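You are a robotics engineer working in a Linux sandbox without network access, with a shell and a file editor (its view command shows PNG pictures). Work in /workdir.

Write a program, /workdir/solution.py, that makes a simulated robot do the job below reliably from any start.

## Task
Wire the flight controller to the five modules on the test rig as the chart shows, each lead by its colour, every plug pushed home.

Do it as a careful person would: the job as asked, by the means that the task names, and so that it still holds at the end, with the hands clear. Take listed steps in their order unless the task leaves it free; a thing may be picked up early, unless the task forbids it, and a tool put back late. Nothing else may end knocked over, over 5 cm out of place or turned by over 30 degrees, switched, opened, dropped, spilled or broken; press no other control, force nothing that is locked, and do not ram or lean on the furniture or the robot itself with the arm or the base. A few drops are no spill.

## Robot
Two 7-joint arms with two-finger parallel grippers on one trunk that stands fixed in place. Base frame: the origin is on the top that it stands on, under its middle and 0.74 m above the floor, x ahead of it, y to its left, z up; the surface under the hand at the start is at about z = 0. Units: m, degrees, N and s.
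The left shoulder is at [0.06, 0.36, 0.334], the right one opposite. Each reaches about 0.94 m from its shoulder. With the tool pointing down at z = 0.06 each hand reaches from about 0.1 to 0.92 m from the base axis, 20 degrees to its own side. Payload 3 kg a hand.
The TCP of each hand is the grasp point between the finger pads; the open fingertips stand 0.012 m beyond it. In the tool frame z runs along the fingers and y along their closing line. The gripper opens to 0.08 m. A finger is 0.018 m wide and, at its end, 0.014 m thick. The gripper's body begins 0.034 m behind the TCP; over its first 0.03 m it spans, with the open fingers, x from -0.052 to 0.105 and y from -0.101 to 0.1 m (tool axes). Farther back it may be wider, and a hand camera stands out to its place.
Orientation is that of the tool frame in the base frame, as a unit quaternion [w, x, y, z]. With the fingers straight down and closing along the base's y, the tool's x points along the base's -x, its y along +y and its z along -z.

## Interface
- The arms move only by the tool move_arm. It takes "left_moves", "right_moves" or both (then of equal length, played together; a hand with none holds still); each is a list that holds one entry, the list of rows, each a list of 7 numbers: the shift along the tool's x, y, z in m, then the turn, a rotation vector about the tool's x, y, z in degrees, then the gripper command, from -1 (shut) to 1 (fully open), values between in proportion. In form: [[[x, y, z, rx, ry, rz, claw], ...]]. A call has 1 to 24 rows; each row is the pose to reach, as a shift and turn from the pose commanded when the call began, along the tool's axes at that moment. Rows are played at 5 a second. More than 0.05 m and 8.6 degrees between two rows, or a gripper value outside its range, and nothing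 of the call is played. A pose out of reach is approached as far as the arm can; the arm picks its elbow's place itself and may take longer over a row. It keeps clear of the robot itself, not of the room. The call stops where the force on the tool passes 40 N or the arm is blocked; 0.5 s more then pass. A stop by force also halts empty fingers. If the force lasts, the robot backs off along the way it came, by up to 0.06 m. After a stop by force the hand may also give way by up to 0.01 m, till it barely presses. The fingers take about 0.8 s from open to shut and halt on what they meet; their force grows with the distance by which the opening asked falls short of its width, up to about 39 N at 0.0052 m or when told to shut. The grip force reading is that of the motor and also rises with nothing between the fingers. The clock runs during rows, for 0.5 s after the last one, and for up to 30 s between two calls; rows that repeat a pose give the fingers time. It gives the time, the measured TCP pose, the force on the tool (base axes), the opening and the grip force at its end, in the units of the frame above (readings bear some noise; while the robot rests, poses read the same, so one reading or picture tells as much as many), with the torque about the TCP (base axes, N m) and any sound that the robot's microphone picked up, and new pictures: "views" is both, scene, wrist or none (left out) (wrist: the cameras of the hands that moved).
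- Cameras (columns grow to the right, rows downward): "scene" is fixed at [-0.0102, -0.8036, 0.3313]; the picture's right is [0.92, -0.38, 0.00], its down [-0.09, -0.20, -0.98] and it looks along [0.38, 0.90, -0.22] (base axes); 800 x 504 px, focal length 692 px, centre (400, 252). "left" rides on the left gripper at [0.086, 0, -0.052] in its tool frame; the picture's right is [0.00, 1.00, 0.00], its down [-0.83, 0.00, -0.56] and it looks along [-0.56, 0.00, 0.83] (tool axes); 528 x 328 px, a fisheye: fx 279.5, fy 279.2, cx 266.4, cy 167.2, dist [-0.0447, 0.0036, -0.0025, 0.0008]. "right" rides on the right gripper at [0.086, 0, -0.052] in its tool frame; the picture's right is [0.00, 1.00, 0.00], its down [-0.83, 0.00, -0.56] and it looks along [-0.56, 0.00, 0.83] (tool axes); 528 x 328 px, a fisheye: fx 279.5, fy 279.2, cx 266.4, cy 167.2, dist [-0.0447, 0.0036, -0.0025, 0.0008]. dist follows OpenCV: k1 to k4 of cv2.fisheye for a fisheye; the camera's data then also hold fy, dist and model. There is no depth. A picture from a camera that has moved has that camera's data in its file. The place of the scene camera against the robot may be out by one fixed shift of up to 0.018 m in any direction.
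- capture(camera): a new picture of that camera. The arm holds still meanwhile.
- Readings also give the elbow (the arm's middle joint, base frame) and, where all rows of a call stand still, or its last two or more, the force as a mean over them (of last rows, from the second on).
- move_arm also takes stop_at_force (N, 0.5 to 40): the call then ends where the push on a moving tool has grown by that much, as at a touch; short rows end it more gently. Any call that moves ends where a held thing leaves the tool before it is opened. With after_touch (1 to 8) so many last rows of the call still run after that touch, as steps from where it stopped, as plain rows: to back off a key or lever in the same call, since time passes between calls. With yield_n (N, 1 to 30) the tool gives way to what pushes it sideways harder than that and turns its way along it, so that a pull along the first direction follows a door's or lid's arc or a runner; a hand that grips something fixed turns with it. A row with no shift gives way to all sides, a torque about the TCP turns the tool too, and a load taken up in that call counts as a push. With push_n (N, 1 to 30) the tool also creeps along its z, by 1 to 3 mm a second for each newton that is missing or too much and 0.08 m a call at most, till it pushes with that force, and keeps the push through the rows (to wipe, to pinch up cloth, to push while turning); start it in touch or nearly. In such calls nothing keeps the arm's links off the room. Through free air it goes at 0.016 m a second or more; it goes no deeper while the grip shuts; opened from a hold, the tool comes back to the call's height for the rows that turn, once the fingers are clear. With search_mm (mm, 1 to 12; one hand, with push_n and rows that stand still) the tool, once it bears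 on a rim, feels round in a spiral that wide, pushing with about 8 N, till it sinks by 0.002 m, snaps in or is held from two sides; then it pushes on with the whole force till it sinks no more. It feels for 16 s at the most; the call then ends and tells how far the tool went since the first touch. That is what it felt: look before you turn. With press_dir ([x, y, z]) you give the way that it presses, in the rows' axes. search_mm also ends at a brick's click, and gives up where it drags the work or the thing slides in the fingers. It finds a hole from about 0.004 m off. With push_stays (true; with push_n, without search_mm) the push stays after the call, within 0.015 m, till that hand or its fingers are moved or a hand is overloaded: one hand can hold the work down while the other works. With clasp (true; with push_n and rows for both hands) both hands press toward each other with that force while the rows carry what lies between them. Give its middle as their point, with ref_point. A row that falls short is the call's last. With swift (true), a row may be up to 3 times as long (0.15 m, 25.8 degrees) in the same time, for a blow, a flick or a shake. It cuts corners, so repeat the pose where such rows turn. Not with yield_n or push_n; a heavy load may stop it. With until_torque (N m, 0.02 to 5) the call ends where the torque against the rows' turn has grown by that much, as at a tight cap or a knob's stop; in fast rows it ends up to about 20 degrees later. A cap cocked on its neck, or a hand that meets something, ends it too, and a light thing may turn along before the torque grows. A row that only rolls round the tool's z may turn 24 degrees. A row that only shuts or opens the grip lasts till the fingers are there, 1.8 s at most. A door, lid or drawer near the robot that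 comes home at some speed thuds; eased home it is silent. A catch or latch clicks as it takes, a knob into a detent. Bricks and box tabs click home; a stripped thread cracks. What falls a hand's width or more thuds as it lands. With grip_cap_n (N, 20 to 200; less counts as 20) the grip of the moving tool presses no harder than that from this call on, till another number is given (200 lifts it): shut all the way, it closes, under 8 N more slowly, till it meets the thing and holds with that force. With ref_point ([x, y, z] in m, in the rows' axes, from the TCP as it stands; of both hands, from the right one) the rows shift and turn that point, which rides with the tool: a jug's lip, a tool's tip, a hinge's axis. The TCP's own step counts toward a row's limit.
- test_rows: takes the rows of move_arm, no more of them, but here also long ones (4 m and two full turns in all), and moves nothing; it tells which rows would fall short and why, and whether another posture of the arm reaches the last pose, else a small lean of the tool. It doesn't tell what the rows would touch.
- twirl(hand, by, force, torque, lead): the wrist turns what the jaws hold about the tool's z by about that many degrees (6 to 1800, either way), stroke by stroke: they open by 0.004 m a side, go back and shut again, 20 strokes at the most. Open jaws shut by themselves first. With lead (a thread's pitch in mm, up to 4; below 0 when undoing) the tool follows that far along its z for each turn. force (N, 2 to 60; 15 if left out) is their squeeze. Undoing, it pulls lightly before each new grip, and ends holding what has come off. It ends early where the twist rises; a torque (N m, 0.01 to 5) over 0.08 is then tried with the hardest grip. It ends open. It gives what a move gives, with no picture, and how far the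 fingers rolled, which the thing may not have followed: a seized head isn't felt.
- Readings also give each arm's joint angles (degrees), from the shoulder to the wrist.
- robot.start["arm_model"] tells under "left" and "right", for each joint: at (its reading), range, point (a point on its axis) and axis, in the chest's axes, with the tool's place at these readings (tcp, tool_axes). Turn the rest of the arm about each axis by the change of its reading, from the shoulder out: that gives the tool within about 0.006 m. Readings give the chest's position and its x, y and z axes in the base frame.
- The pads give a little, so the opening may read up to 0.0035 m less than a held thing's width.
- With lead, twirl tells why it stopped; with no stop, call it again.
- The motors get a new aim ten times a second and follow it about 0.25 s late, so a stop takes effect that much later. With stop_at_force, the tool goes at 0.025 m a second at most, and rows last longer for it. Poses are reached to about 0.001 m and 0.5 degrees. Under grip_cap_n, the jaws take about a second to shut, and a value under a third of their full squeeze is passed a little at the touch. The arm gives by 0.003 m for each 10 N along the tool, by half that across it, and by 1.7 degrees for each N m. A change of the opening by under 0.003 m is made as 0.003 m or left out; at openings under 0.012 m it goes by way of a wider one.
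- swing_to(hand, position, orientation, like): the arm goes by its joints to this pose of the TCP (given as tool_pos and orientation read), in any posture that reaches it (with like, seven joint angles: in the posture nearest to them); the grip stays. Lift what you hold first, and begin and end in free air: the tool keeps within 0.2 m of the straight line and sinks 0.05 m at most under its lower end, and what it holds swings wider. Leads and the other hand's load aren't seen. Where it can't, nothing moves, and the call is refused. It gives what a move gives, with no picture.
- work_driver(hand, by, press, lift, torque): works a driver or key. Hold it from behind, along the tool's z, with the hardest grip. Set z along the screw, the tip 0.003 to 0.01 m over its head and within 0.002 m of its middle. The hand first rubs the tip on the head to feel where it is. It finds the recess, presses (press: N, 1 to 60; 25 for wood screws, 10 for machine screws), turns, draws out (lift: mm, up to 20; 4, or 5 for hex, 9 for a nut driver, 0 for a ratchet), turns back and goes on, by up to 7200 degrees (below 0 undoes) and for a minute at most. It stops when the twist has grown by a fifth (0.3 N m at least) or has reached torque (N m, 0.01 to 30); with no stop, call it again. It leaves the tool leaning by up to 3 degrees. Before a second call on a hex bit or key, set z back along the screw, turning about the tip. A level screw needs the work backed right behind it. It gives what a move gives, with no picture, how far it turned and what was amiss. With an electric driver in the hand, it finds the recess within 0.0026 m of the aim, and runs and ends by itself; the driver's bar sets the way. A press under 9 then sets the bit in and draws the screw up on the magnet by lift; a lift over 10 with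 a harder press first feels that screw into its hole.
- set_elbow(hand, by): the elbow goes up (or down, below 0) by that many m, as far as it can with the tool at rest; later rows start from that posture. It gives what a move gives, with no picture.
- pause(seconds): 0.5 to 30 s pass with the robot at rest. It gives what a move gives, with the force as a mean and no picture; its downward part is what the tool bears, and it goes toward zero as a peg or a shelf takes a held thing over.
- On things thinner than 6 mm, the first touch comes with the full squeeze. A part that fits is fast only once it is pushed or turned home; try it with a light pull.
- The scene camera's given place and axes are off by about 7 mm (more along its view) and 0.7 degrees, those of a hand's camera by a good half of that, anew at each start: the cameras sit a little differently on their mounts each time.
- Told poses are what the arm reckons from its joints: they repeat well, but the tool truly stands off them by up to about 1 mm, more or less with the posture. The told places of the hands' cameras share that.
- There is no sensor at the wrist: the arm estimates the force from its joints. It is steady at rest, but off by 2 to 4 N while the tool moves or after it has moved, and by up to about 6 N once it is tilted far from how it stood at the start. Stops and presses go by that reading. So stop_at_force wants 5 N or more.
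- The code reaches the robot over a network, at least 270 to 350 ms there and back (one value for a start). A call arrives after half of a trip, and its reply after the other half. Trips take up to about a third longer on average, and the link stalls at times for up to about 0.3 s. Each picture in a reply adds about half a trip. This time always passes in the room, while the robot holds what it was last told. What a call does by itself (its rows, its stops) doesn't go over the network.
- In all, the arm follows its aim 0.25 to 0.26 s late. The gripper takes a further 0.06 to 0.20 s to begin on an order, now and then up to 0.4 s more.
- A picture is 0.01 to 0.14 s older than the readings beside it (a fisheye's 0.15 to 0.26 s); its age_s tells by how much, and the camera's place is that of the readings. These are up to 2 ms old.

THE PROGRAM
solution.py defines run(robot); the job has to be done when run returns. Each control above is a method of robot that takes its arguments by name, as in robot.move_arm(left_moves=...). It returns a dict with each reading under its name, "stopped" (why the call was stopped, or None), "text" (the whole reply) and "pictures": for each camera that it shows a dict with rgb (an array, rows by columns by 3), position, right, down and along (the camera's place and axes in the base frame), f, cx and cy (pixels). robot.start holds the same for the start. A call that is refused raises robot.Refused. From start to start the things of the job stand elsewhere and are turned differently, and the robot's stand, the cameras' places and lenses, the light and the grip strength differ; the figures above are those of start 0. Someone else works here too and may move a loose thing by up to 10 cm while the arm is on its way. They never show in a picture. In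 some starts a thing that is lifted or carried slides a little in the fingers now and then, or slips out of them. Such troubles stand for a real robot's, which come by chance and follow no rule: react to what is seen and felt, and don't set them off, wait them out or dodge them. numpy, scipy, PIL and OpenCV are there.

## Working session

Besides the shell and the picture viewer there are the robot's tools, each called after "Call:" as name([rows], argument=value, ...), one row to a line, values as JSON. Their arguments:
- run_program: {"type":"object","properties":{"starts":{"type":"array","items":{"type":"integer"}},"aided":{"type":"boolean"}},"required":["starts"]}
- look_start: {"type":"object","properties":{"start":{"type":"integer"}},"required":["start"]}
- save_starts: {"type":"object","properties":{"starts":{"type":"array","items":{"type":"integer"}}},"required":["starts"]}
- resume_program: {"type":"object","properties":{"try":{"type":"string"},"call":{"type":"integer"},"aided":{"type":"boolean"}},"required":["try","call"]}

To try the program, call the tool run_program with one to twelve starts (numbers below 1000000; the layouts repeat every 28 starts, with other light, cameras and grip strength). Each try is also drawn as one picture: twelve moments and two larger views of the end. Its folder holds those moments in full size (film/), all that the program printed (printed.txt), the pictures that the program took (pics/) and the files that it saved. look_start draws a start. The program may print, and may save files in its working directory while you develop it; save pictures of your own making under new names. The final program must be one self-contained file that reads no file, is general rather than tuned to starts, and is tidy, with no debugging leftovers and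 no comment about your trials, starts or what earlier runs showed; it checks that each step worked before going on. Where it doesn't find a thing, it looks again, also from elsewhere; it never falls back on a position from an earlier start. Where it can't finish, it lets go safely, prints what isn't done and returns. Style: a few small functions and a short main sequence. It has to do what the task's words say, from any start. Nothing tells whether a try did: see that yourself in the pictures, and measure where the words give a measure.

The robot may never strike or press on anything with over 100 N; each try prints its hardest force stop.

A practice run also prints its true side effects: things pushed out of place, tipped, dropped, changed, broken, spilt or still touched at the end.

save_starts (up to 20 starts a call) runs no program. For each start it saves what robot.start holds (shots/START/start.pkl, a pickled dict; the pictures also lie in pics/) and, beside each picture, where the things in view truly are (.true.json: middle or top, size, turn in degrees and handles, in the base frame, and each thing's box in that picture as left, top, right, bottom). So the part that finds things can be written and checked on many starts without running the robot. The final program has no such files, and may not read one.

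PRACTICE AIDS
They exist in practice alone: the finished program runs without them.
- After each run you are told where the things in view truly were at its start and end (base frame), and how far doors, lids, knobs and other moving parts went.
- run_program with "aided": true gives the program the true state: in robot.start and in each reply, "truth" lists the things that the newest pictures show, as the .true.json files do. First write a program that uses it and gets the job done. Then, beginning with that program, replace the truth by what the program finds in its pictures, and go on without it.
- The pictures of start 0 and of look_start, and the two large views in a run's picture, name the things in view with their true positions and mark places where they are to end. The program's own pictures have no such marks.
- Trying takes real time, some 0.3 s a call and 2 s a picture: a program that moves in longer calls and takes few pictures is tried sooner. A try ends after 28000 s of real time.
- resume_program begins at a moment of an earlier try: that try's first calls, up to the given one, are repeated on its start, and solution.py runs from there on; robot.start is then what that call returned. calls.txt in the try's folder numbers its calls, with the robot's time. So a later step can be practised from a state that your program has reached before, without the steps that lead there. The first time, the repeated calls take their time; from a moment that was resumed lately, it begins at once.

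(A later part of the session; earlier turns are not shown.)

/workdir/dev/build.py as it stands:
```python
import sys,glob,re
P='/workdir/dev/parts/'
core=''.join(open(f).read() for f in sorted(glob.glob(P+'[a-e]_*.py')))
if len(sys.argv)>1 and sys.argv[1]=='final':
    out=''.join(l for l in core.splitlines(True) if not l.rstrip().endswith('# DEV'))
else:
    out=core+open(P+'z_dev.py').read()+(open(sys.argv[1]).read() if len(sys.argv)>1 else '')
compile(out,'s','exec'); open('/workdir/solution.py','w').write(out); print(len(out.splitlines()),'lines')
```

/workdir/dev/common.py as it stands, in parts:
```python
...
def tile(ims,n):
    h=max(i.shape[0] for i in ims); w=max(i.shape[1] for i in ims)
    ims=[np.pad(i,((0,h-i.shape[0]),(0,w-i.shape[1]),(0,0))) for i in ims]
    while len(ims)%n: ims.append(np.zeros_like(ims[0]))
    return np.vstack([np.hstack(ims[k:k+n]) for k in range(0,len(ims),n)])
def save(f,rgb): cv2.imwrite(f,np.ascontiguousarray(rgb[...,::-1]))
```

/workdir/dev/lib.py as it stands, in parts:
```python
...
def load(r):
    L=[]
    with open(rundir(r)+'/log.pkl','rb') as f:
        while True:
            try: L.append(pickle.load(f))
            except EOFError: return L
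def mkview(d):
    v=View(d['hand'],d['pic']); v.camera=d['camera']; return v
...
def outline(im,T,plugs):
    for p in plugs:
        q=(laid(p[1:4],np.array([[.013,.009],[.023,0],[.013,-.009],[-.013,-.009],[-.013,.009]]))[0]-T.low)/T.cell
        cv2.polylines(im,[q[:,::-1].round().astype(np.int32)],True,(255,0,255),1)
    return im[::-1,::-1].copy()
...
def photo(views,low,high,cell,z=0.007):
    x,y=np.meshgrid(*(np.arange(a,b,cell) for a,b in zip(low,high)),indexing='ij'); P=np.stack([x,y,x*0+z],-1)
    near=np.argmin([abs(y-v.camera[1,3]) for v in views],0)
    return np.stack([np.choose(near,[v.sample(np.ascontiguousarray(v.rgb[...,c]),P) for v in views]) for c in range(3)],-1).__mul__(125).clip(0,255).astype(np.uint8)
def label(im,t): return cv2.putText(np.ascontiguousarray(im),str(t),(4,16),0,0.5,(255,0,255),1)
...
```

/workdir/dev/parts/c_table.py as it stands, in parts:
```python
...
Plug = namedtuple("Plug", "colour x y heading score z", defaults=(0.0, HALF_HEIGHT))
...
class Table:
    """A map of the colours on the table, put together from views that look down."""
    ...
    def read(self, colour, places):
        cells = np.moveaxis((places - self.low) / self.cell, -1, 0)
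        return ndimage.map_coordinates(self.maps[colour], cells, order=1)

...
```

Call:
run_program(starts=[84,86,87,91,92,93,94,100,101,104,105,106])

```text
start 84: the program ran to its end; ended at 1560 s after 551 calls; force stops 0; side effects: none; picture: runs/021_start84/film.png
truly, at the start (base frame, m): yellow lead middle [0.162, -0.032, 0.003]; yellow plug middle [0.277, 0.013, 0.007], turned -94.0 degrees; yellow plug middle [0.27, -0.091, 0.007], turned -94.0 degrees; blue lead middle [0.137, 0.163, 0.004]; blue plug middle [0.224, 0.254, 0.007], turned -68.0 degrees; blue plug middle [0.259, 0.156, 0.007], turned -68.0 degrees; red lead middle [0.237, 0.146, 0.003]; red plug middle [0.346, 0.205, 0.007], turned -87.0 degrees; red plug middle [0.352, 0.101, 0.007], turned -86.0 degrees; green lead middle [0.236, -0.216, 0.003]; green plug middle [0.359, -0.2, 0.007], turned -107.0 degrees; green plug middle [0.328, -0.299, 0.007], turned -107.0 degrees; white lead middle [0.254, -0.047, 0.009]; white plug middle [0.348, 0.028, 0.007], turned -76.0 degrees; white plug middle [0.372, -0.073, 0.007], turned -76.0 degrees; wiring chart middle [0.619, 0.0, 0.133], turned -90.0 degrees
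truly, at the end (base frame, m): yellow lead middle [0.306, -0.014, 0.013]; yellow plug middle [0.402, 0.105, 0.036], turned -89.0 degrees; yellow plug middle [0.402, -0.135, 0.036], turned -90.0 degrees; blue lead middle [0.299, 0.164, 0.017]; blue plug middle [0.402, 0.27, 0.036], turned -90.0 degrees; blue plug middle [0.401, 0.065, 0.036], turned -91.0 degrees; red lead middle [0.323, -0.128, 0.025]; red plug middle [0.402, 0.025, 0.036], turned -89.0 degrees; red plug middle [0.402, -0.285, 0.036], turned -91.0 degrees; green lead middle [0.3, 0.083, 0.015]; green plug middle [0.402, 0.185, 0.036], turned -90.0 degrees; green plug middle [0.402, -0.015, 0.036], turned -91.0 degrees; white lead middle [0.297, -0.127, 0.016]; white plug middle [0.402, -0.055, 0.036], turned -90.0 degrees; white plug middle [0.402, -0.21, 0.036], turned -90.0 degrees
[549] All five leads are plugged in.
clock 1559.4 calls 551

start 86: the program ran to its end; ended at 1595 s after 549 calls; force stops 0; side effects: none; picture: runs/021_start86/film.png
truly, at the start (base frame, m): yellow lead middle [0.207, -0.174, 0.004]; yellow plug middle [0.33, -0.188, 0.007], turned -121.0 degrees; yellow plug middle [0.276, -0.276, 0.007], turned -123.0 degrees; blue lead middle [0.239, 0.099, 0.004]; blue plug middle [0.352, 0.149, 0.007], turned -91.0 degrees; blue plug middle [0.351, 0.045, 0.007], turned -91.0 degrees; red lead middle [0.266, 0.057, 0.003]; red plug middle [0.383, 0.1, 0.007], turned -93.0 degrees; red plug middle [0.374, -0.004, 0.007], turned -95.0 degrees; green lead middle [0.245, -0.303, 0.003]; green plug middle [0.363, -0.265, 0.007], turned -97.0 degrees; green plug middle [0.351, -0.368, 0.007], turned -97.0 degrees; white lead middle [0.275, -0.117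, 0.003]; white plug middle [0.374, -0.043, 0.007], turned -78.0 degrees; white plug middle [0.395, -0.145, 0.007], turned -78.0 degrees; wiring chart middle [0.669, -0.1, 0.133], turned -90.0 degrees
truly, at the end (base frame, m): yellow lead middle [0.356, -0.113, 0.015]; yellow plug middle [0.452, 0.005, 0.036], turned -89.0 degrees; yellow plug middle [0.452, -0.235, 0.036], turned -91.0 degrees; blue lead middle [0.35, 0.064, 0.016]; blue plug middle [0.452, 0.17, 0.036], turned -90.0 degrees; blue plug middle [0.452, -0.035, 0.036], turned -91.0 degrees; red lead middle [0.374, -0.228, 0.021]; red plug middle [0.452, -0.075, 0.036], turned -89.0 degrees; red plug middle [0.452, -0.385, 0.035], turned -90.0 degrees; green lead middle [0.349, -0.017, 0.014]; green plug middle [0.452, 0.085, 0.036], turned -89.0 degrees; green plug middle [0.452, -0.115, 0.036], turned -91.0 degrees; white lead middle [0.346, -0.236, 0.013]; white plug middle [0.452, -0.155, 0.035], turned -89.0 degrees; white plug middle [0.452, -0.31, 0.036], turned -90.0 degrees
[509] Trying again: something was in the way of the fingers.
[547] All five leads are plugged in.
clock 1595.3 calls 549

start 87: the program ran to its end; ended at 1966 s after 681 calls; force stops 0; side effects: none; picture: runs/021_start87/film.png
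truly, at the start (base frame, m): yellow lead middle [0.197, -0.167, 0.003]; yellow plug middle [0.298, -0.138, 0.007], turned -100.0 degrees; yellow plug middle [0.312, -0.166, 0.007], turned -64.0 degrees; blue lead middle [0.296, 0.385, 0.003]; blue plug middle [0.419, 0.369, 0.007], turned -122.0 degrees; blue plug middle [0.363, 0.281, 0.007], turned -122.0 degrees; red lead middle [0.17, 0.03, 0.004]; red plug middle [0.284, 0.08, 0.007], turned -92.0 degrees; red plug middle [0.281, -0.025, 0.007], turned -89.0 degrees; green lead middle [0.269, -0.427, 0.003]; green plug middle [0.352, -0.335, 0.007], turned -67.0 degrees; green plug middle [0.392, -0.431, 0.007], turned -67.0 degrees; white lead middle [0.256, -0.04, 0.003]; white plug middle [0.37, 0.002, 0.007], turned -95.0 degrees; white plug middle [0.364, -0.102, 0.007], turned -93.0 degrees; wiring chart middle [0.619, -0.05, 0.133], turned -90.0 degrees
truly, at the end (base frame, m): yellow lead middle [0.305, -0.06, 0.015]; yellow plug middle [0.402, 0.055, 0.036], turned -89.0 degrees; yellow plug middle [0.401, -0.185, 0.036], turned -92.0 degrees; blue lead middle [0.302, 0.105, 0.021]; blue plug middle [0.402, 0.22, 0.036], turned 91.0 degrees; blue plug middle [0.402, 0.015, 0.036], turned -90.0 degrees; red lead middle [0.324, -0.178, 0.022]; red plug middle [0.402, -0.025, 0.036], turned -89.0 degrees; red plug middle [0.402, -0.335, 0.036], turned -91.0 degrees; green lead middle [0.346, 0.047, 0.026]; green plug middle [0.402, -0.065, 0.036], turned -90.0 degrees; green plug middle [0.402, 0.135, 0.036], turned 91.0 degrees; white lead middle [0.295, -0.186, 0.014]; white plug middle [0.402, -0.105, 0.036], turned -90.0 degrees; white plug middle [0.402, -0.26, 0.036], turned -90.0 degrees
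[136] Trying again: something was in the way of the fingers.
[153] Trying again: something was in the way of the fingers.
[170] Trying again: something was in the way of the fingers.
[315] Trying again: something was in the way of the fingers.
[448] Trying again: something was in the way of the fingers.
[563] Trying again: the fingers did not close on the yellow plug's sides.
[679] All five leads are plugged in.
clock 1965.7 calls 681

start 91: the program ran to its end; ended at 2028 s after 732 calls; force stops 0; side effects: none; picture: runs/021_start91/film.png
truly, at the start (base frame, m): yellow lead middle [0.258, -0.294, 0.004]; yellow plug middle [0.373, -0.246, 0.007], turned -91.0 degrees; yellow plug middle [0.368, -0.349, 0.007], turned -93.0 degrees; blue lead middle [0.185, 0.163, 0.003]; blue plug middle [0.302, 0.203, 0.007], turned -96.0 degrees; blue plug middle [0.291, 0.1, 0.007], turned -96.0 degrees; red lead middle [0.261, -0.072, 0.003]; red plug middle [0.32, 0.035, 0.007], turned -54.0 degrees; red plug middle [0.389, -0.053, 0.007], turned -59.0 degrees; green lead middle [0.317, -0.526, 0.003]; green plug middle [0.397, -0.431, 0.007], turned -65.0 degrees; green plug middle [0.441, -0.525, 0.007], turned -65.0 degrees; white lead middle [0.248, -0.191, 0.005]; white plug middle [0.336, -0.108, 0.007], turned -75.0 degrees; white plug middle [0.374, -0.205, 0.007], turned -71.0 degrees; wiring chart middle [0.669, -0.139, 0.133], turned -91.0 degrees
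truly, at the end (base frame, m): yellow lead middle [0.357, -0.165, 0.013]; yellow plug middle [0.452, -0.045, 0.036], turned -90.0 degrees; yellow plug middle [0.452, -0.285, 0.036], turned -91.0 degrees; blue lead middle [0.35, 0.012, 0.018]; blue plug middle [0.452, 0.12, 0.036], turned -89.0 degrees; blue plug middle [0.452, -0.085, 0.036], turned -91.0 degrees; red lead middle [0.375, -0.278, 0.019]; red plug middle [0.452, -0.125, 0.036], turned -90.0 degrees; red plug middle [0.452, -0.435, 0.036], turned -90.0 degrees; green lead middle [0.35, -0.061, 0.014]; green plug middle [0.452, 0.035, 0.036], turned -90.0 degrees; green plug middle [0.452, -0.165, 0.036], turned -90.0 degrees; white lead middle [0.416, -0.258, 0.02]; white plug middle [0.452, -0.205, 0.036], turned 90.0 degrees; white plug middle [0.452, -0.36, 0.036], turned 90.0 degrees
[49] Trying again: the lead slipped out of the fingers.
[126] Trying again: something was in the way of the fingers.
[244] Trying again: the fingers did not close on the white plug's sides.
[266] Trying again: the fingers did not close on the white plug's sides.
[446] Trying again: the fingers did not close on the green plug's sides.
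[468] Trying again: the fingers did not close on the green plug's sides.
[490] Trying again: the fingers did not close on the green plug's sides.
[611] Trying again: the fingers did not close on the blue plug's sides.
[730] All five leads are plugged in.
clock 2027.7 calls 732

start 92: the program ran to its end; ended at 1608 s after 532 calls; force stops 0; side effects: none; picture: runs/021_start92/film.png
truly, at the start (base frame, m): yellow lead middle [0.199, -0.008, 0.003]; yellow plug middle [0.311, 0.045, 0.007], turned -89.0 degrees; yellow plug middle [0.311, -0.06, 0.007], turned -90.0 degrees; blue lead middle [0.27, 0.456, 0.003]; blue plug middle [0.393, 0.442, 0.007], turned -121.0 degrees; blue plug middle [0.338, 0.353, 0.007], turned -121.0 degrees; red lead middle [0.28, 0.202, 0.003]; red plug middle [0.395, 0.248, 0.007], turned -93.0 degrees; red plug middle [0.39, 0.144, 0.007], turned -93.0 degrees; green lead middle [0.193, -0.212, 0.003]; green plug middle [0.316, -0.221, 0.007], turned -119.0 degrees; green plug middle [0.266, -0.312, 0.007], turned -119.0 degrees; white lead middle [0.296, 0.089, 0.003]; white plug middle [0.419, 0.101, 0.007], turned -110.0 degrees; white plug middle [0.384, 0.003, 0.007], turned -109.0 degrees; wiring chart middle [0.669, 0.05, 0.133], turned -90.0 degrees
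truly, at the end (base frame, m): yellow lead middle [0.356, 0.036, 0.014]; yellow plug middle [0.452, 0.155, 0.036], turned -90.0 degrees; yellow plug middle [0.452, -0.085, 0.036], turned -91.0 degrees; blue lead middle [0.35, 0.214, 0.016]; blue plug middle [0.452, 0.32, 0.036], turned -90.0 degrees; blue plug middle [0.452, 0.115, 0.036], turned -90.0 degrees; red lead middle [0.374, -0.078, 0.022]; red plug middle [0.452, 0.075, 0.036], turned -89.0 degrees; red plug middle [0.452, -0.235, 0.036], turned -90.0 degrees; green lead middle [0.35, 0.136, 0.013]; green plug middle [0.452, 0.234, 0.036], turned -88.0 degrees; green plug middle [0.452, 0.035, 0.036], turned -90.0 degrees; white lead middle [0.346, -0.088, 0.014]; white plug middle [0.452, -0.005, 0.036], turned -89.0 degrees; white plug middle [0.452, -0.16, 0.036], turned -90.0 degrees
[530] All five leads are plugged in.
clock 1608.1 calls 532

start 93: the program ran to its end; ended at 1683 s after 579 calls; force stops 1, the hardest at 40 N; side effects: none; picture: runs/021_start93/film.png
truly, at the start (base frame, m): yellow lead middle [0.227, -0.183, 0.003]; yellow plug middle [0.345, -0.147, 0.007], turned -98.0 degrees; yellow plug middle [0.331, -0.25, 0.007], turned -98.0 degrees; blue lead middle [0.191, 0.157, 0.003]; blue plug middle [0.298, 0.219, 0.007], turned -85.0 degrees; blue plug middle [0.308, 0.115, 0.007], turned -85.0 degrees; red lead middle [0.238, 0.021, 0.004]; red plug middle [0.348, 0.063, 0.007], turned -97.0 degrees; red plug middle [0.352, -0.038, 0.007], turned -95.0 degrees; green lead middle [0.294, -0.306, 0.003]; green plug middle [0.42, -0.305, 0.007], turned -116.0 degrees; green plug middle [0.374, -0.399, 0.007], turned -116.0 degrees; white lead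 middle [0.284, 0.008, 0.003]; white plug middle [0.413, 0.042, 0.007], turned -97.0 degrees; white plug middle [0.373, -0.065, 0.007], turned -96.0 degrees; wiring chart middle [0.669, -0.05, 0.133], turned -90.0 degrees
truly, at the end (base frame, m): yellow lead middle [0.357, -0.064, 0.013]; yellow plug middle [0.452, 0.055, 0.036], turned -90.0 degrees; yellow plug middle [0.452, -0.185, 0.036], turned -91.0 degrees; blue lead middle [0.35, 0.115, 0.016]; blue plug middle [0.451, 0.22, 0.036], turned -89.0 degrees; blue plug middle [0.452, 0.015, 0.036], turned -90.0 degrees; red lead middle [0.374, -0.179, 0.021]; red plug middle [0.452, -0.025, 0.036], turned -89.0 degrees; red plug middle [0.452, -0.335, 0.036], turned -91.0 degrees; green lead middle [0.352, 0.022, 0.023]; green plug middle [0.452, 0.135, 0.036], turned 90.0 degrees; green plug middle [0.452, -0.065, 0.036], turned -91.0 degrees; white lead middle [0.346, -0.186, 0.013]; white plug middle [0.452, -0.105, 0.036], turned -90.0 degrees; white plug middle [0.452, -0.26, 0.036], turned -90.0 degrees
[81] Trying again: the fingers did not close on the red plug's sides.
[449] Trying again: something was in the way of the fingers.
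[577] All five leads are plugged in.
clock 1683.3 calls 579

start 94: the program ran to its end; ended at 1509 s after 519 calls; force stops 0; side effects: none; picture: runs/021_start94/film.png
truly, at the start (base frame, m): yellow lead middle [0.247, -0.141, 0.004]; yellow plug middle [0.331, -0.05, 0.007], turned -67.0 degrees; yellow plug middle [0.37, -0.146, 0.007], turned -68.0 degrees; blue lead middle [0.35, 0.324, 0.003]; blue plug middle [0.473, 0.311, 0.007], turned -121.0 degrees; blue plug middle [0.42, 0.221, 0.007], turned -121.0 degrees; red lead middle [0.254, 0.088, 0.003]; red plug middle [0.338, 0.178, 0.007], turned -68.0 degrees; red plug middle [0.377, 0.082, 0.007], turned -68.0 degrees; green lead middle [0.26, -0.301, 0.003]; green plug middle [0.38, -0.331, 0.007], turned -129.0 degrees; green plug middle [0.315, -0.412, 0.007], turned -129.0 degrees; white lead middle [0.224, -0.041, 0.003]; white plug middle [0.35, 0.013, 0.007], turned -90.0 degrees; white plug middle [0.321, -0.097, 0.007], turned -84.0 degrees; wiring chart middle [0.669, -0.05, 0.133], turned -90.0 degrees
truly, at the end (base frame, m): yellow lead middle [0.356, -0.064, 0.014]; yellow plug middle [0.452, 0.055, 0.036], turned -90.0 degrees; yellow plug middle [0.452, -0.185, 0.036], turned -91.0 degrees; blue lead middle [0.35, 0.113, 0.017]; blue plug middle [0.452, 0.22, 0.036], turned -89.0 degrees; blue plug middle [0.452, 0.015, 0.036], turned -91.0 degrees; red lead middle [0.373, -0.181, 0.022]; red plug middle [0.452, -0.025, 0.036], turned -90.0 degrees; red plug middle [0.452, -0.335, 0.036], turned -91.0 degrees; green lead middle [0.35, 0.037, 0.014]; green plug middle [0.452, 0.135, 0.036], turned -89.0 degrees; green plug middle [0.452, -0.065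, 0.036], turned -90.0 degrees; white lead middle [0.346, -0.179, 0.014]; white plug middle [0.452, -0.105, 0.036], turned -90.0 degrees; white plug middle [0.452, -0.26, 0.036], turned -90.0 degrees
[517] All five leads are plugged in.
clock 1508.5 calls 519

start 100: the program ran to its end; ended at 1624 s after 539 calls; force stops 0; side effects: none; picture: runs/021_start100/film.png
truly, at the start (base frame, m): yellow lead middle [0.264, -0.345, 0.003]; yellow plug middle [0.361, -0.269, 0.007], turned -77.0 degrees; yellow plug middle [0.385, -0.37, 0.007], turned -77.0 degrees; blue lead middle [0.279, 0.2, 0.003]; blue plug middle [0.398, 0.233, 0.007], turned -99.0 degrees; blue plug middle [0.381, 0.131, 0.007], turned -99.0 degrees; red lead middle [0.278, -0.013, 0.003]; red plug middle [0.362, 0.078, 0.007], turned -67.0 degrees; red plug middle [0.402, -0.018, 0.007], turned -67.0 degrees; green lead middle [0.249, -0.489, 0.003]; green plug middle [0.366, -0.447, 0.007], turned -95.0 degrees; green plug middle [0.357, -0.55, 0.007], turned -95.0 degrees; white lead middle [0.258, -0.187, 0.003]; white plug middle [0.359, -0.116, 0.007], turned -80.0 degrees; white plug middle [0.378, -0.218, 0.007], turned -80.0 degrees; wiring chart middle [0.664, -0.13, 0.133], turned -89.0 degrees
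truly, at the end (base frame, m): yellow lead middle [0.356, -0.164, 0.013]; yellow plug middle [0.452, -0.045, 0.036], turned -89.0 degrees; yellow plug middle [0.452, -0.285, 0.036], turned -90.0 degrees; blue lead middle [0.35, 0.013, 0.016]; blue plug middle [0.452, 0.12, 0.036], turned -90.0 degrees; blue plug middle [0.452, -0.085, 0.036], turned -90.0 degrees; red lead middle [0.374, -0.278, 0.02]; red plug middle [0.452, -0.125, 0.036], turned -89.0 degrees; red plug middle [0.452, -0.435, 0.035], turned -90.0 degrees; green lead middle [0.35, -0.065, 0.013]; green plug middle [0.452, 0.035, 0.036], turned -89.0 degrees; green plug middle [0.452, -0.165, 0.036], turned -90.0 degrees; white lead middle [0.346, -0.283, 0.013]; white plug middle [0.452, -0.205, 0.036], turned -90.0 degrees; white plug middle [0.452, -0.36, 0.036], turned -91.0 degrees
[537] All five leads are plugged in.
clock 1623.7 calls 539

start 101: the program ran to its end; ended at 1597 s after 542 calls; force stops 0; side effects: none; picture: runs/021_start101/film.png
truly, at the start (base frame, m): yellow lead middle [0.199, -0.202, 0.005]; yellow plug middle [0.294, -0.129, 0.007], turned -75.0 degrees; yellow plug middle [0.325, -0.239, 0.007], turned -91.0 degrees; blue lead middle [0.164, 0.106, 0.004]; blue plug middle [0.256, 0.187, 0.007], turned -73.0 degrees; blue plug middle [0.287, 0.088, 0.008], turned -74.0 degrees; red lead middle [0.253, 0.102, 0.009]; red plug middle [0.362, 0.136, 0.007], turned -113.0 degrees; red plug middle [0.322, 0.04, 0.007], turned -113.0 degrees; green lead middle [0.242, -0.204, 0.004]; green plug middle [0.364, -0.185, 0.007], turned -103.0 degrees; green plug middle [0.335, -0.286, 0.007], turned -103.0 degrees; white lead middle [0.299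, -0.028, 0.003]; white plug middle [0.413, 0.023, 0.007], turned -92.0 degrees; white plug middle [0.409, -0.08, 0.007], turned -92.0 degrees; wiring chart middle [0.669, -0.05, 0.133], turned -90.0 degrees
truly, at the end (base frame, m): yellow lead middle [0.356, -0.065, 0.014]; yellow plug middle [0.452, 0.055, 0.036], turned -89.0 degrees; yellow plug middle [0.452, -0.185, 0.036], turned -90.0 degrees; blue lead middle [0.351, 0.108, 0.015]; blue plug middle [0.452, 0.22, 0.036], turned -90.0 degrees; blue plug middle [0.452, 0.015, 0.036], turned -90.0 degrees; red lead middle [0.382, -0.185, 0.031]; red plug middle [0.452, -0.025, 0.035], turned -90.0 degrees; red plug middle [0.452, -0.334, 0.036], turned -93.0 degrees; green lead middle [0.372, 0.048, 0.027]; green plug middle [0.452, 0.135, 0.036], turned -90.0 degrees; green plug middle [0.452, -0.065, 0.036], turned 89.0 degrees; white lead middle [0.345, -0.183, 0.014]; white plug middle [0.452, -0.105, 0.036], turned -90.0 degrees; white plug middle [0.452, -0.26, 0.036], turned -90.0 degrees
[429] Trying again: something was in the way of the fingers.
[540] All five leads are plugged in.
clock 1596.7 calls 542

start 104: the program ran to its end; ended at 1862 s after 633 calls; force stops 0; side effects: none; picture: runs/021_start104/film.png
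truly, at the start (base frame, m): yellow lead middle [0.208, -0.106, 0.004]; yellow plug middle [0.311, -0.033, 0.007], turned -76.0 degrees; yellow plug middle [0.326, -0.135, 0.007], turned -80.0 degrees; blue lead middle [0.344, 0.354, 0.003]; blue plug middle [0.468, 0.347, 0.007], turned -118.0 degrees; blue plug middle [0.419, 0.255, 0.007], turned -118.0 degrees; red lead middle [0.249, 0.096, 0.003]; red plug middle [0.343, 0.177, 0.007], turned -74.0 degrees; red plug middle [0.371, 0.077, 0.007], turned -74.0 degrees; green lead middle [0.253, -0.312, 0.003]; green plug middle [0.376, -0.306, 0.007], turned -112.0 degrees; green plug middle [0.338, -0.402, 0.007], turned -112.0 degrees; white lead middle [0.252, -0.03, 0.003]; white plug middle [0.361, 0.029, 0.007], turned -87.0 degrees; white plug middle [0.366, -0.075, 0.007], turned -87.0 degrees; wiring chart middle [0.665, -0.069, 0.133], turned -89.0 degrees
truly, at the end (base frame, m): yellow lead middle [0.355, -0.066, 0.015]; yellow plug middle [0.452, 0.055, 0.036], turned -89.0 degrees; yellow plug middle [0.452, -0.185, 0.036], turned -92.0 degrees; blue lead middle [0.353, 0.105, 0.022]; blue plug middle [0.452, 0.22, 0.036], turned 90.0 degrees; blue plug middle [0.452, 0.015, 0.036], turned -90.0 degrees; red lead middle [0.374, -0.18, 0.021]; red plug middle [0.452, -0.025, 0.035], turned -90.0 degrees; red plug middle [0.452, -0.335, 0.036], turned -90.0 degrees; green lead middle [0.35, 0.04, 0.015]; green plug middle [0.452, 0.135, 0.036], turned -89.0 degrees; green plug middle [0.452, -0.065, 0.036], turned -91.0 degrees; white lead middle [0.346, -0.183, 0.013]; white plug middle [0.452, -0.105, 0.036], turned -90.0 degrees; white plug middle [0.452, -0.26, 0.036], turned -90.0 degrees
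[359] Trying again: the fingers did not close on the green plug's sides.
[381] Trying again: the fingers did not close on the green plug's sides.
[403] Trying again: the fingers did not close on the green plug's sides.
[631] All five leads are plugged in.
clock 1862.1 calls 633

start 105: the program ran to its end; ended at 1594 s after 536 calls; force stops 0; side effects: none; picture: runs/021_start105/film.png
truly, at the start (base frame, m): yellow lead middle [0.237, -0.293, 0.003]; yellow plug middle [0.353, -0.249, 0.007], turned -94.0 degrees; yellow plug middle [0.346, -0.352, 0.007], turned -94.0 degrees; blue lead middle [0.236, 0.241, 0.003]; blue plug middle [0.358, 0.221, 0.007], turned -124.0 degrees; blue plug middle [0.3, 0.135, 0.007], turned -124.0 degrees; red lead middle [0.294, -0.023, 0.004]; red plug middle [0.393, 0.046, 0.007], turned -80.0 degrees; red plug middle [0.416, -0.056, 0.007], turned -85.0 degrees; green lead middle [0.218, -0.485, 0.003]; green plug middle [0.309, -0.4, 0.007], turned -72.0 degrees; green plug middle [0.341, -0.498, 0.007], turned -72.0 degrees; white lead middle [0.255, -0.042, 0.003]; white plug middle [0.376, -0.017, 0.007], turned -99.0 degrees; white plug middle [0.354, -0.117, 0.007], turned -102.0 degrees; wiring chart middle [0.666, -0.141, 0.133], turned -91.0 degrees
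truly, at the end (base frame, m): yellow lead middle [0.356, -0.164, 0.014]; yellow plug middle [0.452, -0.045, 0.036], turned -89.0 degrees; yellow plug middle [0.452, -0.285, 0.036], turned -90.0 degrees; blue lead middle [0.35, 0.012, 0.017]; blue plug middle [0.452, 0.12, 0.036], turned -89.0 degrees; blue plug middle [0.452, -0.085, 0.036], turned -90.0 degrees; red lead middle [0.374, -0.278, 0.021]; red plug middle [0.452, -0.125, 0.036], turned -89.0 degrees; red plug middle [0.452, -0.435, 0.035], turned -90.0 degrees; green lead middle [0.35, -0.065, 0.014]; green plug middle [0.452, 0.035, 0.036], turned -89.0 degrees; green plug middle [0.452, -0.165, 0.036], turned -90.0 degrees; white lead middle [0.345, -0.283, 0.013]; white plug middle [0.452, -0.205, 0.036], turned -90.0 degrees; white plug middle [0.452, -0.36, 0.036], turned -91.0 degrees
[534] All five leads are plugged in.
clock 1593.7 calls 536

start 106: the program ran to its end; ended at 1584 s after 528 calls; force stops 0; side effects: none; picture: runs/021_start106/film.png
truly, at the start (base frame, m): yellow lead middle [0.23, -0.142, 0.003]; yellow plug middle [0.292, -0.035, 0.007], turned -55.0 degrees; yellow plug middle [0.352, -0.12, 0.007], turned -55.0 degrees; blue lead middle [0.248, 0.276, 0.003]; blue plug middle [0.362, 0.325, 0.007], turned -91.0 degrees; blue plug middle [0.359, 0.221, 0.007], turned -91.0 degrees; red lead middle [0.251, 0.212, 0.004]; red plug middle [0.353, 0.283, 0.007], turned -80.0 degrees; red plug middle [0.371, 0.18, 0.007], turned -81.0 degrees; green lead middle [0.265, -0.305, 0.003]; green plug middle [0.364, -0.23, 0.007], turned -78.0 degrees; green plug middle [0.386, -0.332, 0.007], turned -78.0 degrees; white lead middle [0.251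, 0.048, 0.003]; white plug middle [0.347, 0.126, 0.007], turned -76.0 degrees; white plug middle [0.373, 0.025, 0.007], turned -76.0 degrees; wiring chart middle [0.664, 0.068, 0.133], turned -90.0 degrees
truly, at the end (base frame, m): yellow lead middle [0.356, 0.036, 0.014]; yellow plug middle [0.452, 0.155, 0.036], turned -90.0 degrees; yellow plug middle [0.452, -0.085, 0.036], turned -91.0 degrees; blue lead middle [0.35, 0.213, 0.017]; blue plug middle [0.452, 0.32, 0.036], turned -90.0 degrees; blue plug middle [0.452, 0.115, 0.036], turned -90.0 degrees; red lead middle [0.374, -0.081, 0.022]; red plug middle [0.452, 0.075, 0.036], turned -90.0 degrees; red plug middle [0.452, -0.235, 0.036], turned -91.0 degrees; green lead middle [0.35, 0.137, 0.014]; green plug middle [0.452, 0.235, 0.036], turned -89.0 degrees; green plug middle [0.452, 0.035, 0.036], turned -90.0 degrees; white lead middle [0.346, -0.078, 0.014]; white plug middle [0.452, -0.005, 0.036], turned -90.0 degrees; white plug middle [0.452, -0.16, 0.036], turned -90.0 degrees
[526] All five leads are plugged in.
clock 1584.0 calls 528
```

```bash
cd /workdir; cp -r dev/parts dev/parts_v4; python3 dev/build.py final; cp solution.py dev/solution_v4.py; for s in 87 91; do echo == $s; python3 dev/tl.py 021_start$s | sed 's/ nohole//g' | cut -c1-190; done
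```

```text
1145 lines
== 87
35 .......... L0 $9.6 b(-49,331,-31) R/4/12 >130,-440 ^-170,-410
65 .......... L0 $1.7 r(-131,131,-2) R/4/0 >130,-520 ^-170,-490
95 .......... L0 $2.9 w(-51,-51,-1) L/14/0 >130,440 ^-170,410
125 .......... L0 $1.9 y(-104,-116,26) L/4/0 >130,510 ^-170,480 crowd[0.48 0] !f [133>-105,-117,17 short8 F0,1,1] => something was in the way of the fi
142 .......... L0 $3.5 y(-103,-115,25) L/-10/0 >130,510 ^-170,480 crowd[0.44 0] !f [150>-102,-116,18 short9 F1,1,0] => something was in the way of the fi
159 .......... L0 $4.7 y(-117,-87,-9) R/-20/0 >130,-560 ^-170,-530 crowd[0 0.11] !f [167>-115,-87,19 short9 F1,0,2] => something was in the way of the fi
176 .......... L0 p5.5
200 .......... L0 $3.9 y(-114,-27,1) R/-10/0 >130,-560 ^-170,-530
230 .......... L0 $13.5 !reach(e arm is stretched) g(-65,-285,23) L/0/-12 5 ^-125,185 heard: thud SNAP7/-19.3 tests-1
272 .....#.... L1 $1.1 g(-123,181,95) R/12/0 1 SNAP6/-14.5
304 .#...#.... L2 $0.8 y(112,-551,-47) R/12/0 2 ^-125,-115 crowd[0.11 0] !f [312>106,-545,18 short9 F1,0,2] => something was in the way of the fi
321 .#...#.... L2 $1.5 w(139,443,26) L/22/0 8 ^-125,25 held(0.6,3.45,-8.2) SNAP6/-12
361 .#...#..#. L3 $0.9 w(-126,22,59) R/0/0 6 SNAP6/-16.4
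395 .#...##.#. L4 $3.9 r(121,-514,-41) R/12/0 4 ^-140,-165 crowd[0 0.12] held(0.6,5.1,-12) !f feel1.02 SNAP5/-12.5
437 .#..###.#. L5 $2 r(-149,-185,-86) L/12/0 9 crowd[0 0.06] !f [445>-149,-179,18 short9 F0,3,1] => something was in the way of the fi
454 .#..###.#. L5 $3.7 r(-143,-177,-72) L/12/12 9 crowd[0 0.13] held(0.45,2.85,-4.6) !f feel-2.61 SNAP11/-20.6
501 .#..###.## L6 $3.3 y(112,-554,-44) R/0/0 2 ^-185,-55 held(0.6,3.3,-9) !f feel1.34 SNAP6/-18.6
547 .##.###.## L7 $1.4 y(-207,-44,-120) L/12/0 7 g20.3 => the fingers did not close on the y
569 .##.###.## L7 $1 y(-185,-51,-87) L/12/0 7 SNAP5/-10.6
601 .##.###### L8 $6.4 b(132,-431,-6) R/0/0 3 ^-185,171 held(0.45,2.25,-7) !f feel1.36 SNAP5/-10.8
645 .######### L9 $2 b(-205,166,133) R/25/0 0 SNAP7/-19.2
679 ########## L10 => All five leads are plugged in.
== 91
 !reach(meet the other arm) [6>-130,-200,100 short23 F2,2,0]
35 .......... L0 $0.6 b(-172,251,-8) L/-20/0 >130,440 ^-170,410 !stopped in row 2 (left hand): the held thing left the tool; [46>-169,250,120 short0 F1,0,0] => the lead slipped out of the fi
55 .......... L0 $0.4 b(-151,251,-1) L/-10/0 >130,440 ^-170,410
85 .......... L0 $2.4 g(-70,-281,26) R/-10/-25 >130,-440 ^-170,-410
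115 .......... L0 $1.2 y(-93,-95,-0) R/-20/0 >130,-510 ^-170,-480 !f [123>-91,-95,15 short8 F-1,0,0] => something was in the way of the fi
132 .......... L0 $5.8 r(-143,186,36) R/4/0 >130,-510 ^-170,-480 !f [152>126,-510,14 short1 F-1,0,2]
162 .......... L0 $2.8 !reach(e arm is stretched) [165>-47,-199,150 short33 F1,0,2] y(-97,-199,-2) L/14/0 >130,510 ^-170,480
192 .......... L0 $5.1 w(-108,-2,-31) L/25/0 8 ^-95,45 SNAP6/-14.4
231 ........#. L1 $3.2 w(-100,38,77) R/12/-25 6 g13.2 => the fingers did not close on the w
250 ........#. L1 $1.4 w(-125,50,85) R/0/0 6 g13.2 => the fingers did not close on the w
272 ........#. L1 $2.6 w(-167,57,145) R/0/0 6 held(-0.15,-2.25,0.2) !f feel1.14 SNAP5/-12.4
312 ......#.#. L2 $0.4 y(134,513,25) L/12/0 7 ^-95,105 held(0.75,3,-9.2) !f feel2.73 SNAP6/-15.3
356 ......###. L3 $0.7 y(-97,99,52) R/12/0 2 SNAP6/-15.5
388 ..#...###. L4 $0.7 g(141,-440,-21) R/12/0 1 ^-200,25 !f feel2.69 SNAP5/-15.2
430 .##...###. L5 $1.4 g(-206,30,-124) L/12/0 5 g13.2 !f [443>-177,12,28 short5 F1,0,2] => the fingers did not close on the g
452 .##...###. L5 $3 g(-197,27,-123) L/0/0 5 g13.2 => the fingers did not close on the g
474 .##...###. L5 $4.6 g(-211,28,-121) L/22/0 5 g13.2 => the fingers did not close on the g
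496 .##...###. L5 p1.7
520 .##...###. L5 $0.6 g(-165,71,-51) L/12/0 5 SNAP7/-19.4
553 .##..####. L6 $0.3 b(134,443,30) L/12/0 3 ^-140,271 SNAP8/-21.1
595 .###.####. L7 $1.2 b(-151,266,107) R/25/0 0 g13.2 => the fingers did not close on the b
617 .###.####. L7 $0.7 b(-122,269,62) R/25/0 0 !f feel2.44 SNAP5/-11
652 ####.####. L8 $5.1 r(136,-509,-20) R/0/0 4 ^-95,-385 !f feel2.01 SNAP5/-13.9
699 #########. L9 $6.9 r(-92,-240,-61) R/0/25 9 SNAP5/-13.6
730 ########## L10 => All five leads are plugged in.
```

```bash
cd /workdir && for s in 84 86 92 93 94 100 101 104 105 106; do echo == $s; python3 dev/tl.py 021_start$s | grep -E '=> [a-z]|!!|!reach|heard|short|REFUSED|tests' | sed 's/ nohole//g' | cut -c1-190; done; cat runs/021_start*/notes.txt | grep -c "sight hole:None"; cat runs/021_start*/notes.txt | grep -c "sight hole"; cat runs/021_start*/notes.txt | grep  " feel " | awk '{print $4}' | tr '\n' ' '
```

```text
== 84
== 86
95 .......... L0 $3.1 y(-138,-87,-31) R/-20/12 >130,-510 ^-170,-480 crowd[0.04 0] !f [115>131,-510,15 short3 F1,0,0]
155 .......... L0 $2.7 !reach(e arm is stretched) [158>-67,-267,150 short40 F0,0,0] g(-117,-267,-6) L/0/0 5 ^-155,185 SNAP6/-11.2 tests-2
498 #########. L9 $7 r(-103,-206,-45) R/0/0 9 crowd[0 0.08] !f [506>-101,-200,17 short9 F0,0,0] => something was in the way of the fi
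== 92
== 93
65 .......... L0 $2.8 r(-112,12,-7) L/4/0 >130,440 ^-170,410 crowd[0 0.08] !!40N g20.0 => the fingers did not close on the r
87 .......... L0 $3.3 r(-115,112,-8) R/4/0 >130,-510 ^-170,-480 crowd[0 0.02] !f [107>126,-510,14 short3 F0,0,1]
438 #.###.###. L7 $2.2 r(-102,-205,-54) L/25/0 9 crowd[0.01 0.1] !f [446>-102,-195,19 short8 F1,0,0] => something was in the way of the fi
== 94
== 100
 !reach(meet the other arm)
155 .......... L0 $4.4 !reach(e arm is stretched) [158>-30,-221,150 short66 F2,0,2] y(-81,-221,11) L/25/-11 7 ^-95,105 SNAP6/-13.6
== 101
65 .......... L0 $3 r(-143,90,-23) L/4/0 >130,510 ^-170,480 crowd[0 0.09] !f [85>126,510,14 short4 F0,0,0]
418 .##..##### L7 $1.2 r(-123,-53,52) R/0/0 4 crowd[0.13 0.13] !f [426>-124,-59,17 short10 F-1,-1,3] => something was in the way of the fi
== 104
343 .##...###. L5 $1.4 g(-207,31,-122) L/12/0 5 g13.1 !f [356>-176,13,28 short2 F0,0,1] => the fingers did not close on the g
365 .##...###. L5 $3 g(-192,28,-122) L/0/0 5 g13.1 => the fingers did not close on the g
387 .##...###. L5 $4.7 g(-209,30,-122) L/22/0 5 g13.1 !f [400>-179,11,28 short3 F0,0,0] => the fingers did not close on the g
== 105
 !reach(meet the other arm)
155 .......... L0 $2.3 !reach(e arm is stretched) [158>-71,-203,150 short23 F-1,-1,1] y(-121,-203,-5) L/12/0 7 ^-95,105 SNAP6/-8.09
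== 106
66
200
depth:2.01 depth:2.24 depth:1.57 depth:2.89 depth:2.33 depth:0.995 depth:2.08 depth:-0.118 depth:2.05 depth:2.43 depth:0.728 depth:-0.215 depth:1.29 depth:1.02 depth:-2.61 depth:1.34 depth:1.36 depth:1.14 depth:2.73 depth:2.69 depth:2.44 depth:2.01 depth:1.21 depth:2.32 depth:1.06 depth:1.23 depth:1.91 
```

```bash
cd /workdir && cat > dev/cv.py <<'E'
exec(open('/workdir/dev/lib.py').read())
# usage: cv.py RUN:n ... : the close view before call n, with the fingers' places
ims=[]
for a in sys.argv[1:]:
    r,n=a.split(':'); L=[l for l in load(r) if l['n']<=int(n)]
    l=[l for l in L if l['tag']=='close'][-1]; V=[mkview(v) for v in l['views']]
    p=Plug(*l['plug']); lo,hi,c=(p.x-.05,p.y-.05),(p.x+.05,p.y+.05),0.0003; T=Table(V,lo,hi,c)
    ims.append(label(outline(photo(V,lo,hi,c),T,[Plug(*q) for q in l['plugs']]),a[4:]))
C.save('/workdir/pics/a.png',C.tile(ims,4))
E
python3 dev/cv.py 021_start86:506 021_start93:446 021_start101:426 021_start87:312 021_start87:445 021_start91:123 021_start93:75 021_start87:133 021_start104:350 021_start91:240 021_start91:600 021_start87:555
for f in runs/021_start*; do python3 dev/tl.py ${f#runs/} | grep -A1 -E ' [0-9] \^' | grep -v '^--' | sed -E 's/^[0-9]+ [.#]+ L[0-9]+ \$[0-9.]+ //; s/ (held|nohole|SNAP|crowd|!|tests).*//; s/ => .*//' | paste - - | awk -v f=${f#runs/021_start} '{print substr($1,1,1), $2,$3,$4, $5, $6, $8, f}'; done | sort | awk '{printf "%-62s%s", $0, (NR%3?"":"\n")}'
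```

```text
! arm is stretched) [158>-30,-221,150 short66 y(-81,-221,11) 100! arm is stretched) [158>-67,-267,150 short40 g(-117,-267,-6) 86! arm is stretched) [158>-71,-203,150 short23 y(-121,-203,-5) 105
! arm is stretched) g(-65,-285,23) L/0/-12 ^-125,185 87       b L/12/0 3 ^-110,271 b(-100,262,45) R/25/0  92                b L/12/0 3 ^-110,271 b(-104,260,45) R/25/0  106               
b L/12/0 3 ^-110,271 b(-104,264,47) R/25/0  94                b L/12/0 3 ^-110,271 b(-114,263,45) R/25/0  101               b L/12/0 3 ^-110,271 b(-115,265,47) R/25/0  93                
b L/12/0 3 ^-125,271 b(-123,263,49) R/25/0  86                b L/12/0 3 ^-140,271 b(-126,262,64) R/25/0  105               b L/12/0 3 ^-140,271 b(-139,266,55) R/25/0  100               
b L/12/0 3 ^-140,271 b(-151,266,107) R/25/0 g13.2 91          b L/12/0 3 ^-95,271 b(-99,262,45) R/25/0  84                  b R/0/0 3 ^-230,191 b(-243,169,140) R/25/0  104               
b R/25/0 0     87                                             g L/0/0 5 ^-125,185 g(-117,181,81) R/12/0  101                g L/12/0 5 ^-95,205 g(-97,193,47) R/12/0  84                  
g R/0/0 5 ^-230,85 g(-245,65,149) R/12/0  93                  g R/12/0 1 ^-200,25 g(-206,30,-124) L/12/0 g13.2 91           g R/12/0 1 ^-200,25 g(-207,31,-122) L/12/0 g13.1 104          
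g R/12/0 1 ^-95,-35 g(-88,-30,-53) L/12/12  105               g R/12/0 1 ^-95,-35 g(-92,-21,-51) L/22/0  100                g R/12/0 1 ^-95,-35 g(-93,-21,-53) L/12/12  92                
g R/12/0 1 ^-95,-35 g(-93,-24,-51) L/22/0  94                 g R/12/0 1 ^-95,-35 g(-94,-27,-54) L/12/12  106               r L/12/0 9 ^-200,-55 r(-196,-48,79) R/0/0  106                
r L/12/0 9 y(112,-554,-44) R/0/0 2  87                        r L/25/0 9 ^-110,-15 r(-123,-53,52) R/0/0  101                r L/25/0 9 ^-200,5 r(-185,-15,83) R/0/0  104                  
r L/25/0 9 ^-200,5 r(-192,-11,88) R/0/0  94                   r R/0/0 4 ^-95,-385 r(-92,-240,-61) R/0/25  91                r R/0/0 4 ^-95,-385 r(-92,-253,-64) R/0/25  105               
r R/0/0 4 ^-95,-385 r(-96,-250,-65) R/0/25  100               r R/12/0 4 ^-95,-165 r(-102,-205,-54) L/25/0  93              r R/12/0 4 ^-95,-165 r(-103,-206,-45) R/0/0  86               
r R/12/0 4 ^-95,-265 r(-94,-251,-64) L/22/12  92              r R/12/0 4 ^-95,-265 r(-95,-253,-60) L/12/12  84              w L/22/0 8 ^-215,-55 w(-210,-53,87) R/0/0  92                 
w L/22/0 8 ^-95,-35 w(-114,-12,58) R/0/0  86                  w L/22/0 8 ^-95,5 w(-88,3,49) R/12/-12  93                    w L/22/0 8 ^-95,5 w(-98,8,44) R/12/0  104                     
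w L/25/0 8 ^-95,25 344 .##..#.##.  100                        w L/25/0 8 ^-95,25 w(-93,28,52) R/0/-12  105                  w L/25/0 8 ^-95,45 w(-100,38,77) R/12/-25 g13.2 91            
w R/0/0 6 r(121,-514,-41) R/12/0 4  87                        w R/12/0 6 ^-140,-250 w(-141,-246,-53) L/22/0  106            w R/12/0 6 ^-95,-250 w(-109,-238,-39) L/22/0  84              
w R/12/0 6 ^-95,-270 w(-97,-259,-44) L/22/0  101              w R/12/0 6 ^-95,-270 w(-98,-260,-45) L/22/0  94               y L/0/0 7 ^-125,105 y(-125,114,61) R/12/0  106                
y L/0/0 7 ^-155,105 y(-154,109,67) R/12/0  93                 y L/0/0 7 ^-95,105 y(-95,106,52) R/22/0  92                   y L/12/0 7 ^-110,105 y(-114,91,52) R/12/0  84                 
y L/12/0 7 ^-155,105 y(-151,95,65) R/12/0  104                y L/12/0 7 ^-155,105 y(-155,107,67) R/12/0  94                y L/12/0 7 ^-95,105 y(-97,99,52) R/12/0  91                   
y L/12/0 7 g20.3 b(132,-431,-6) R/0/0 ^-185,171 87            y R/12/0 2 ^-110,-135 y(-111,-124,-51) L/12/0  101            y R/12/0 2 ^-125,-115 w(139,443,26) L/22/0 ^-125,25 87        
y R/12/0 2 ^-95,-135 y(-85,-119,-41) L/12/0  86               
```

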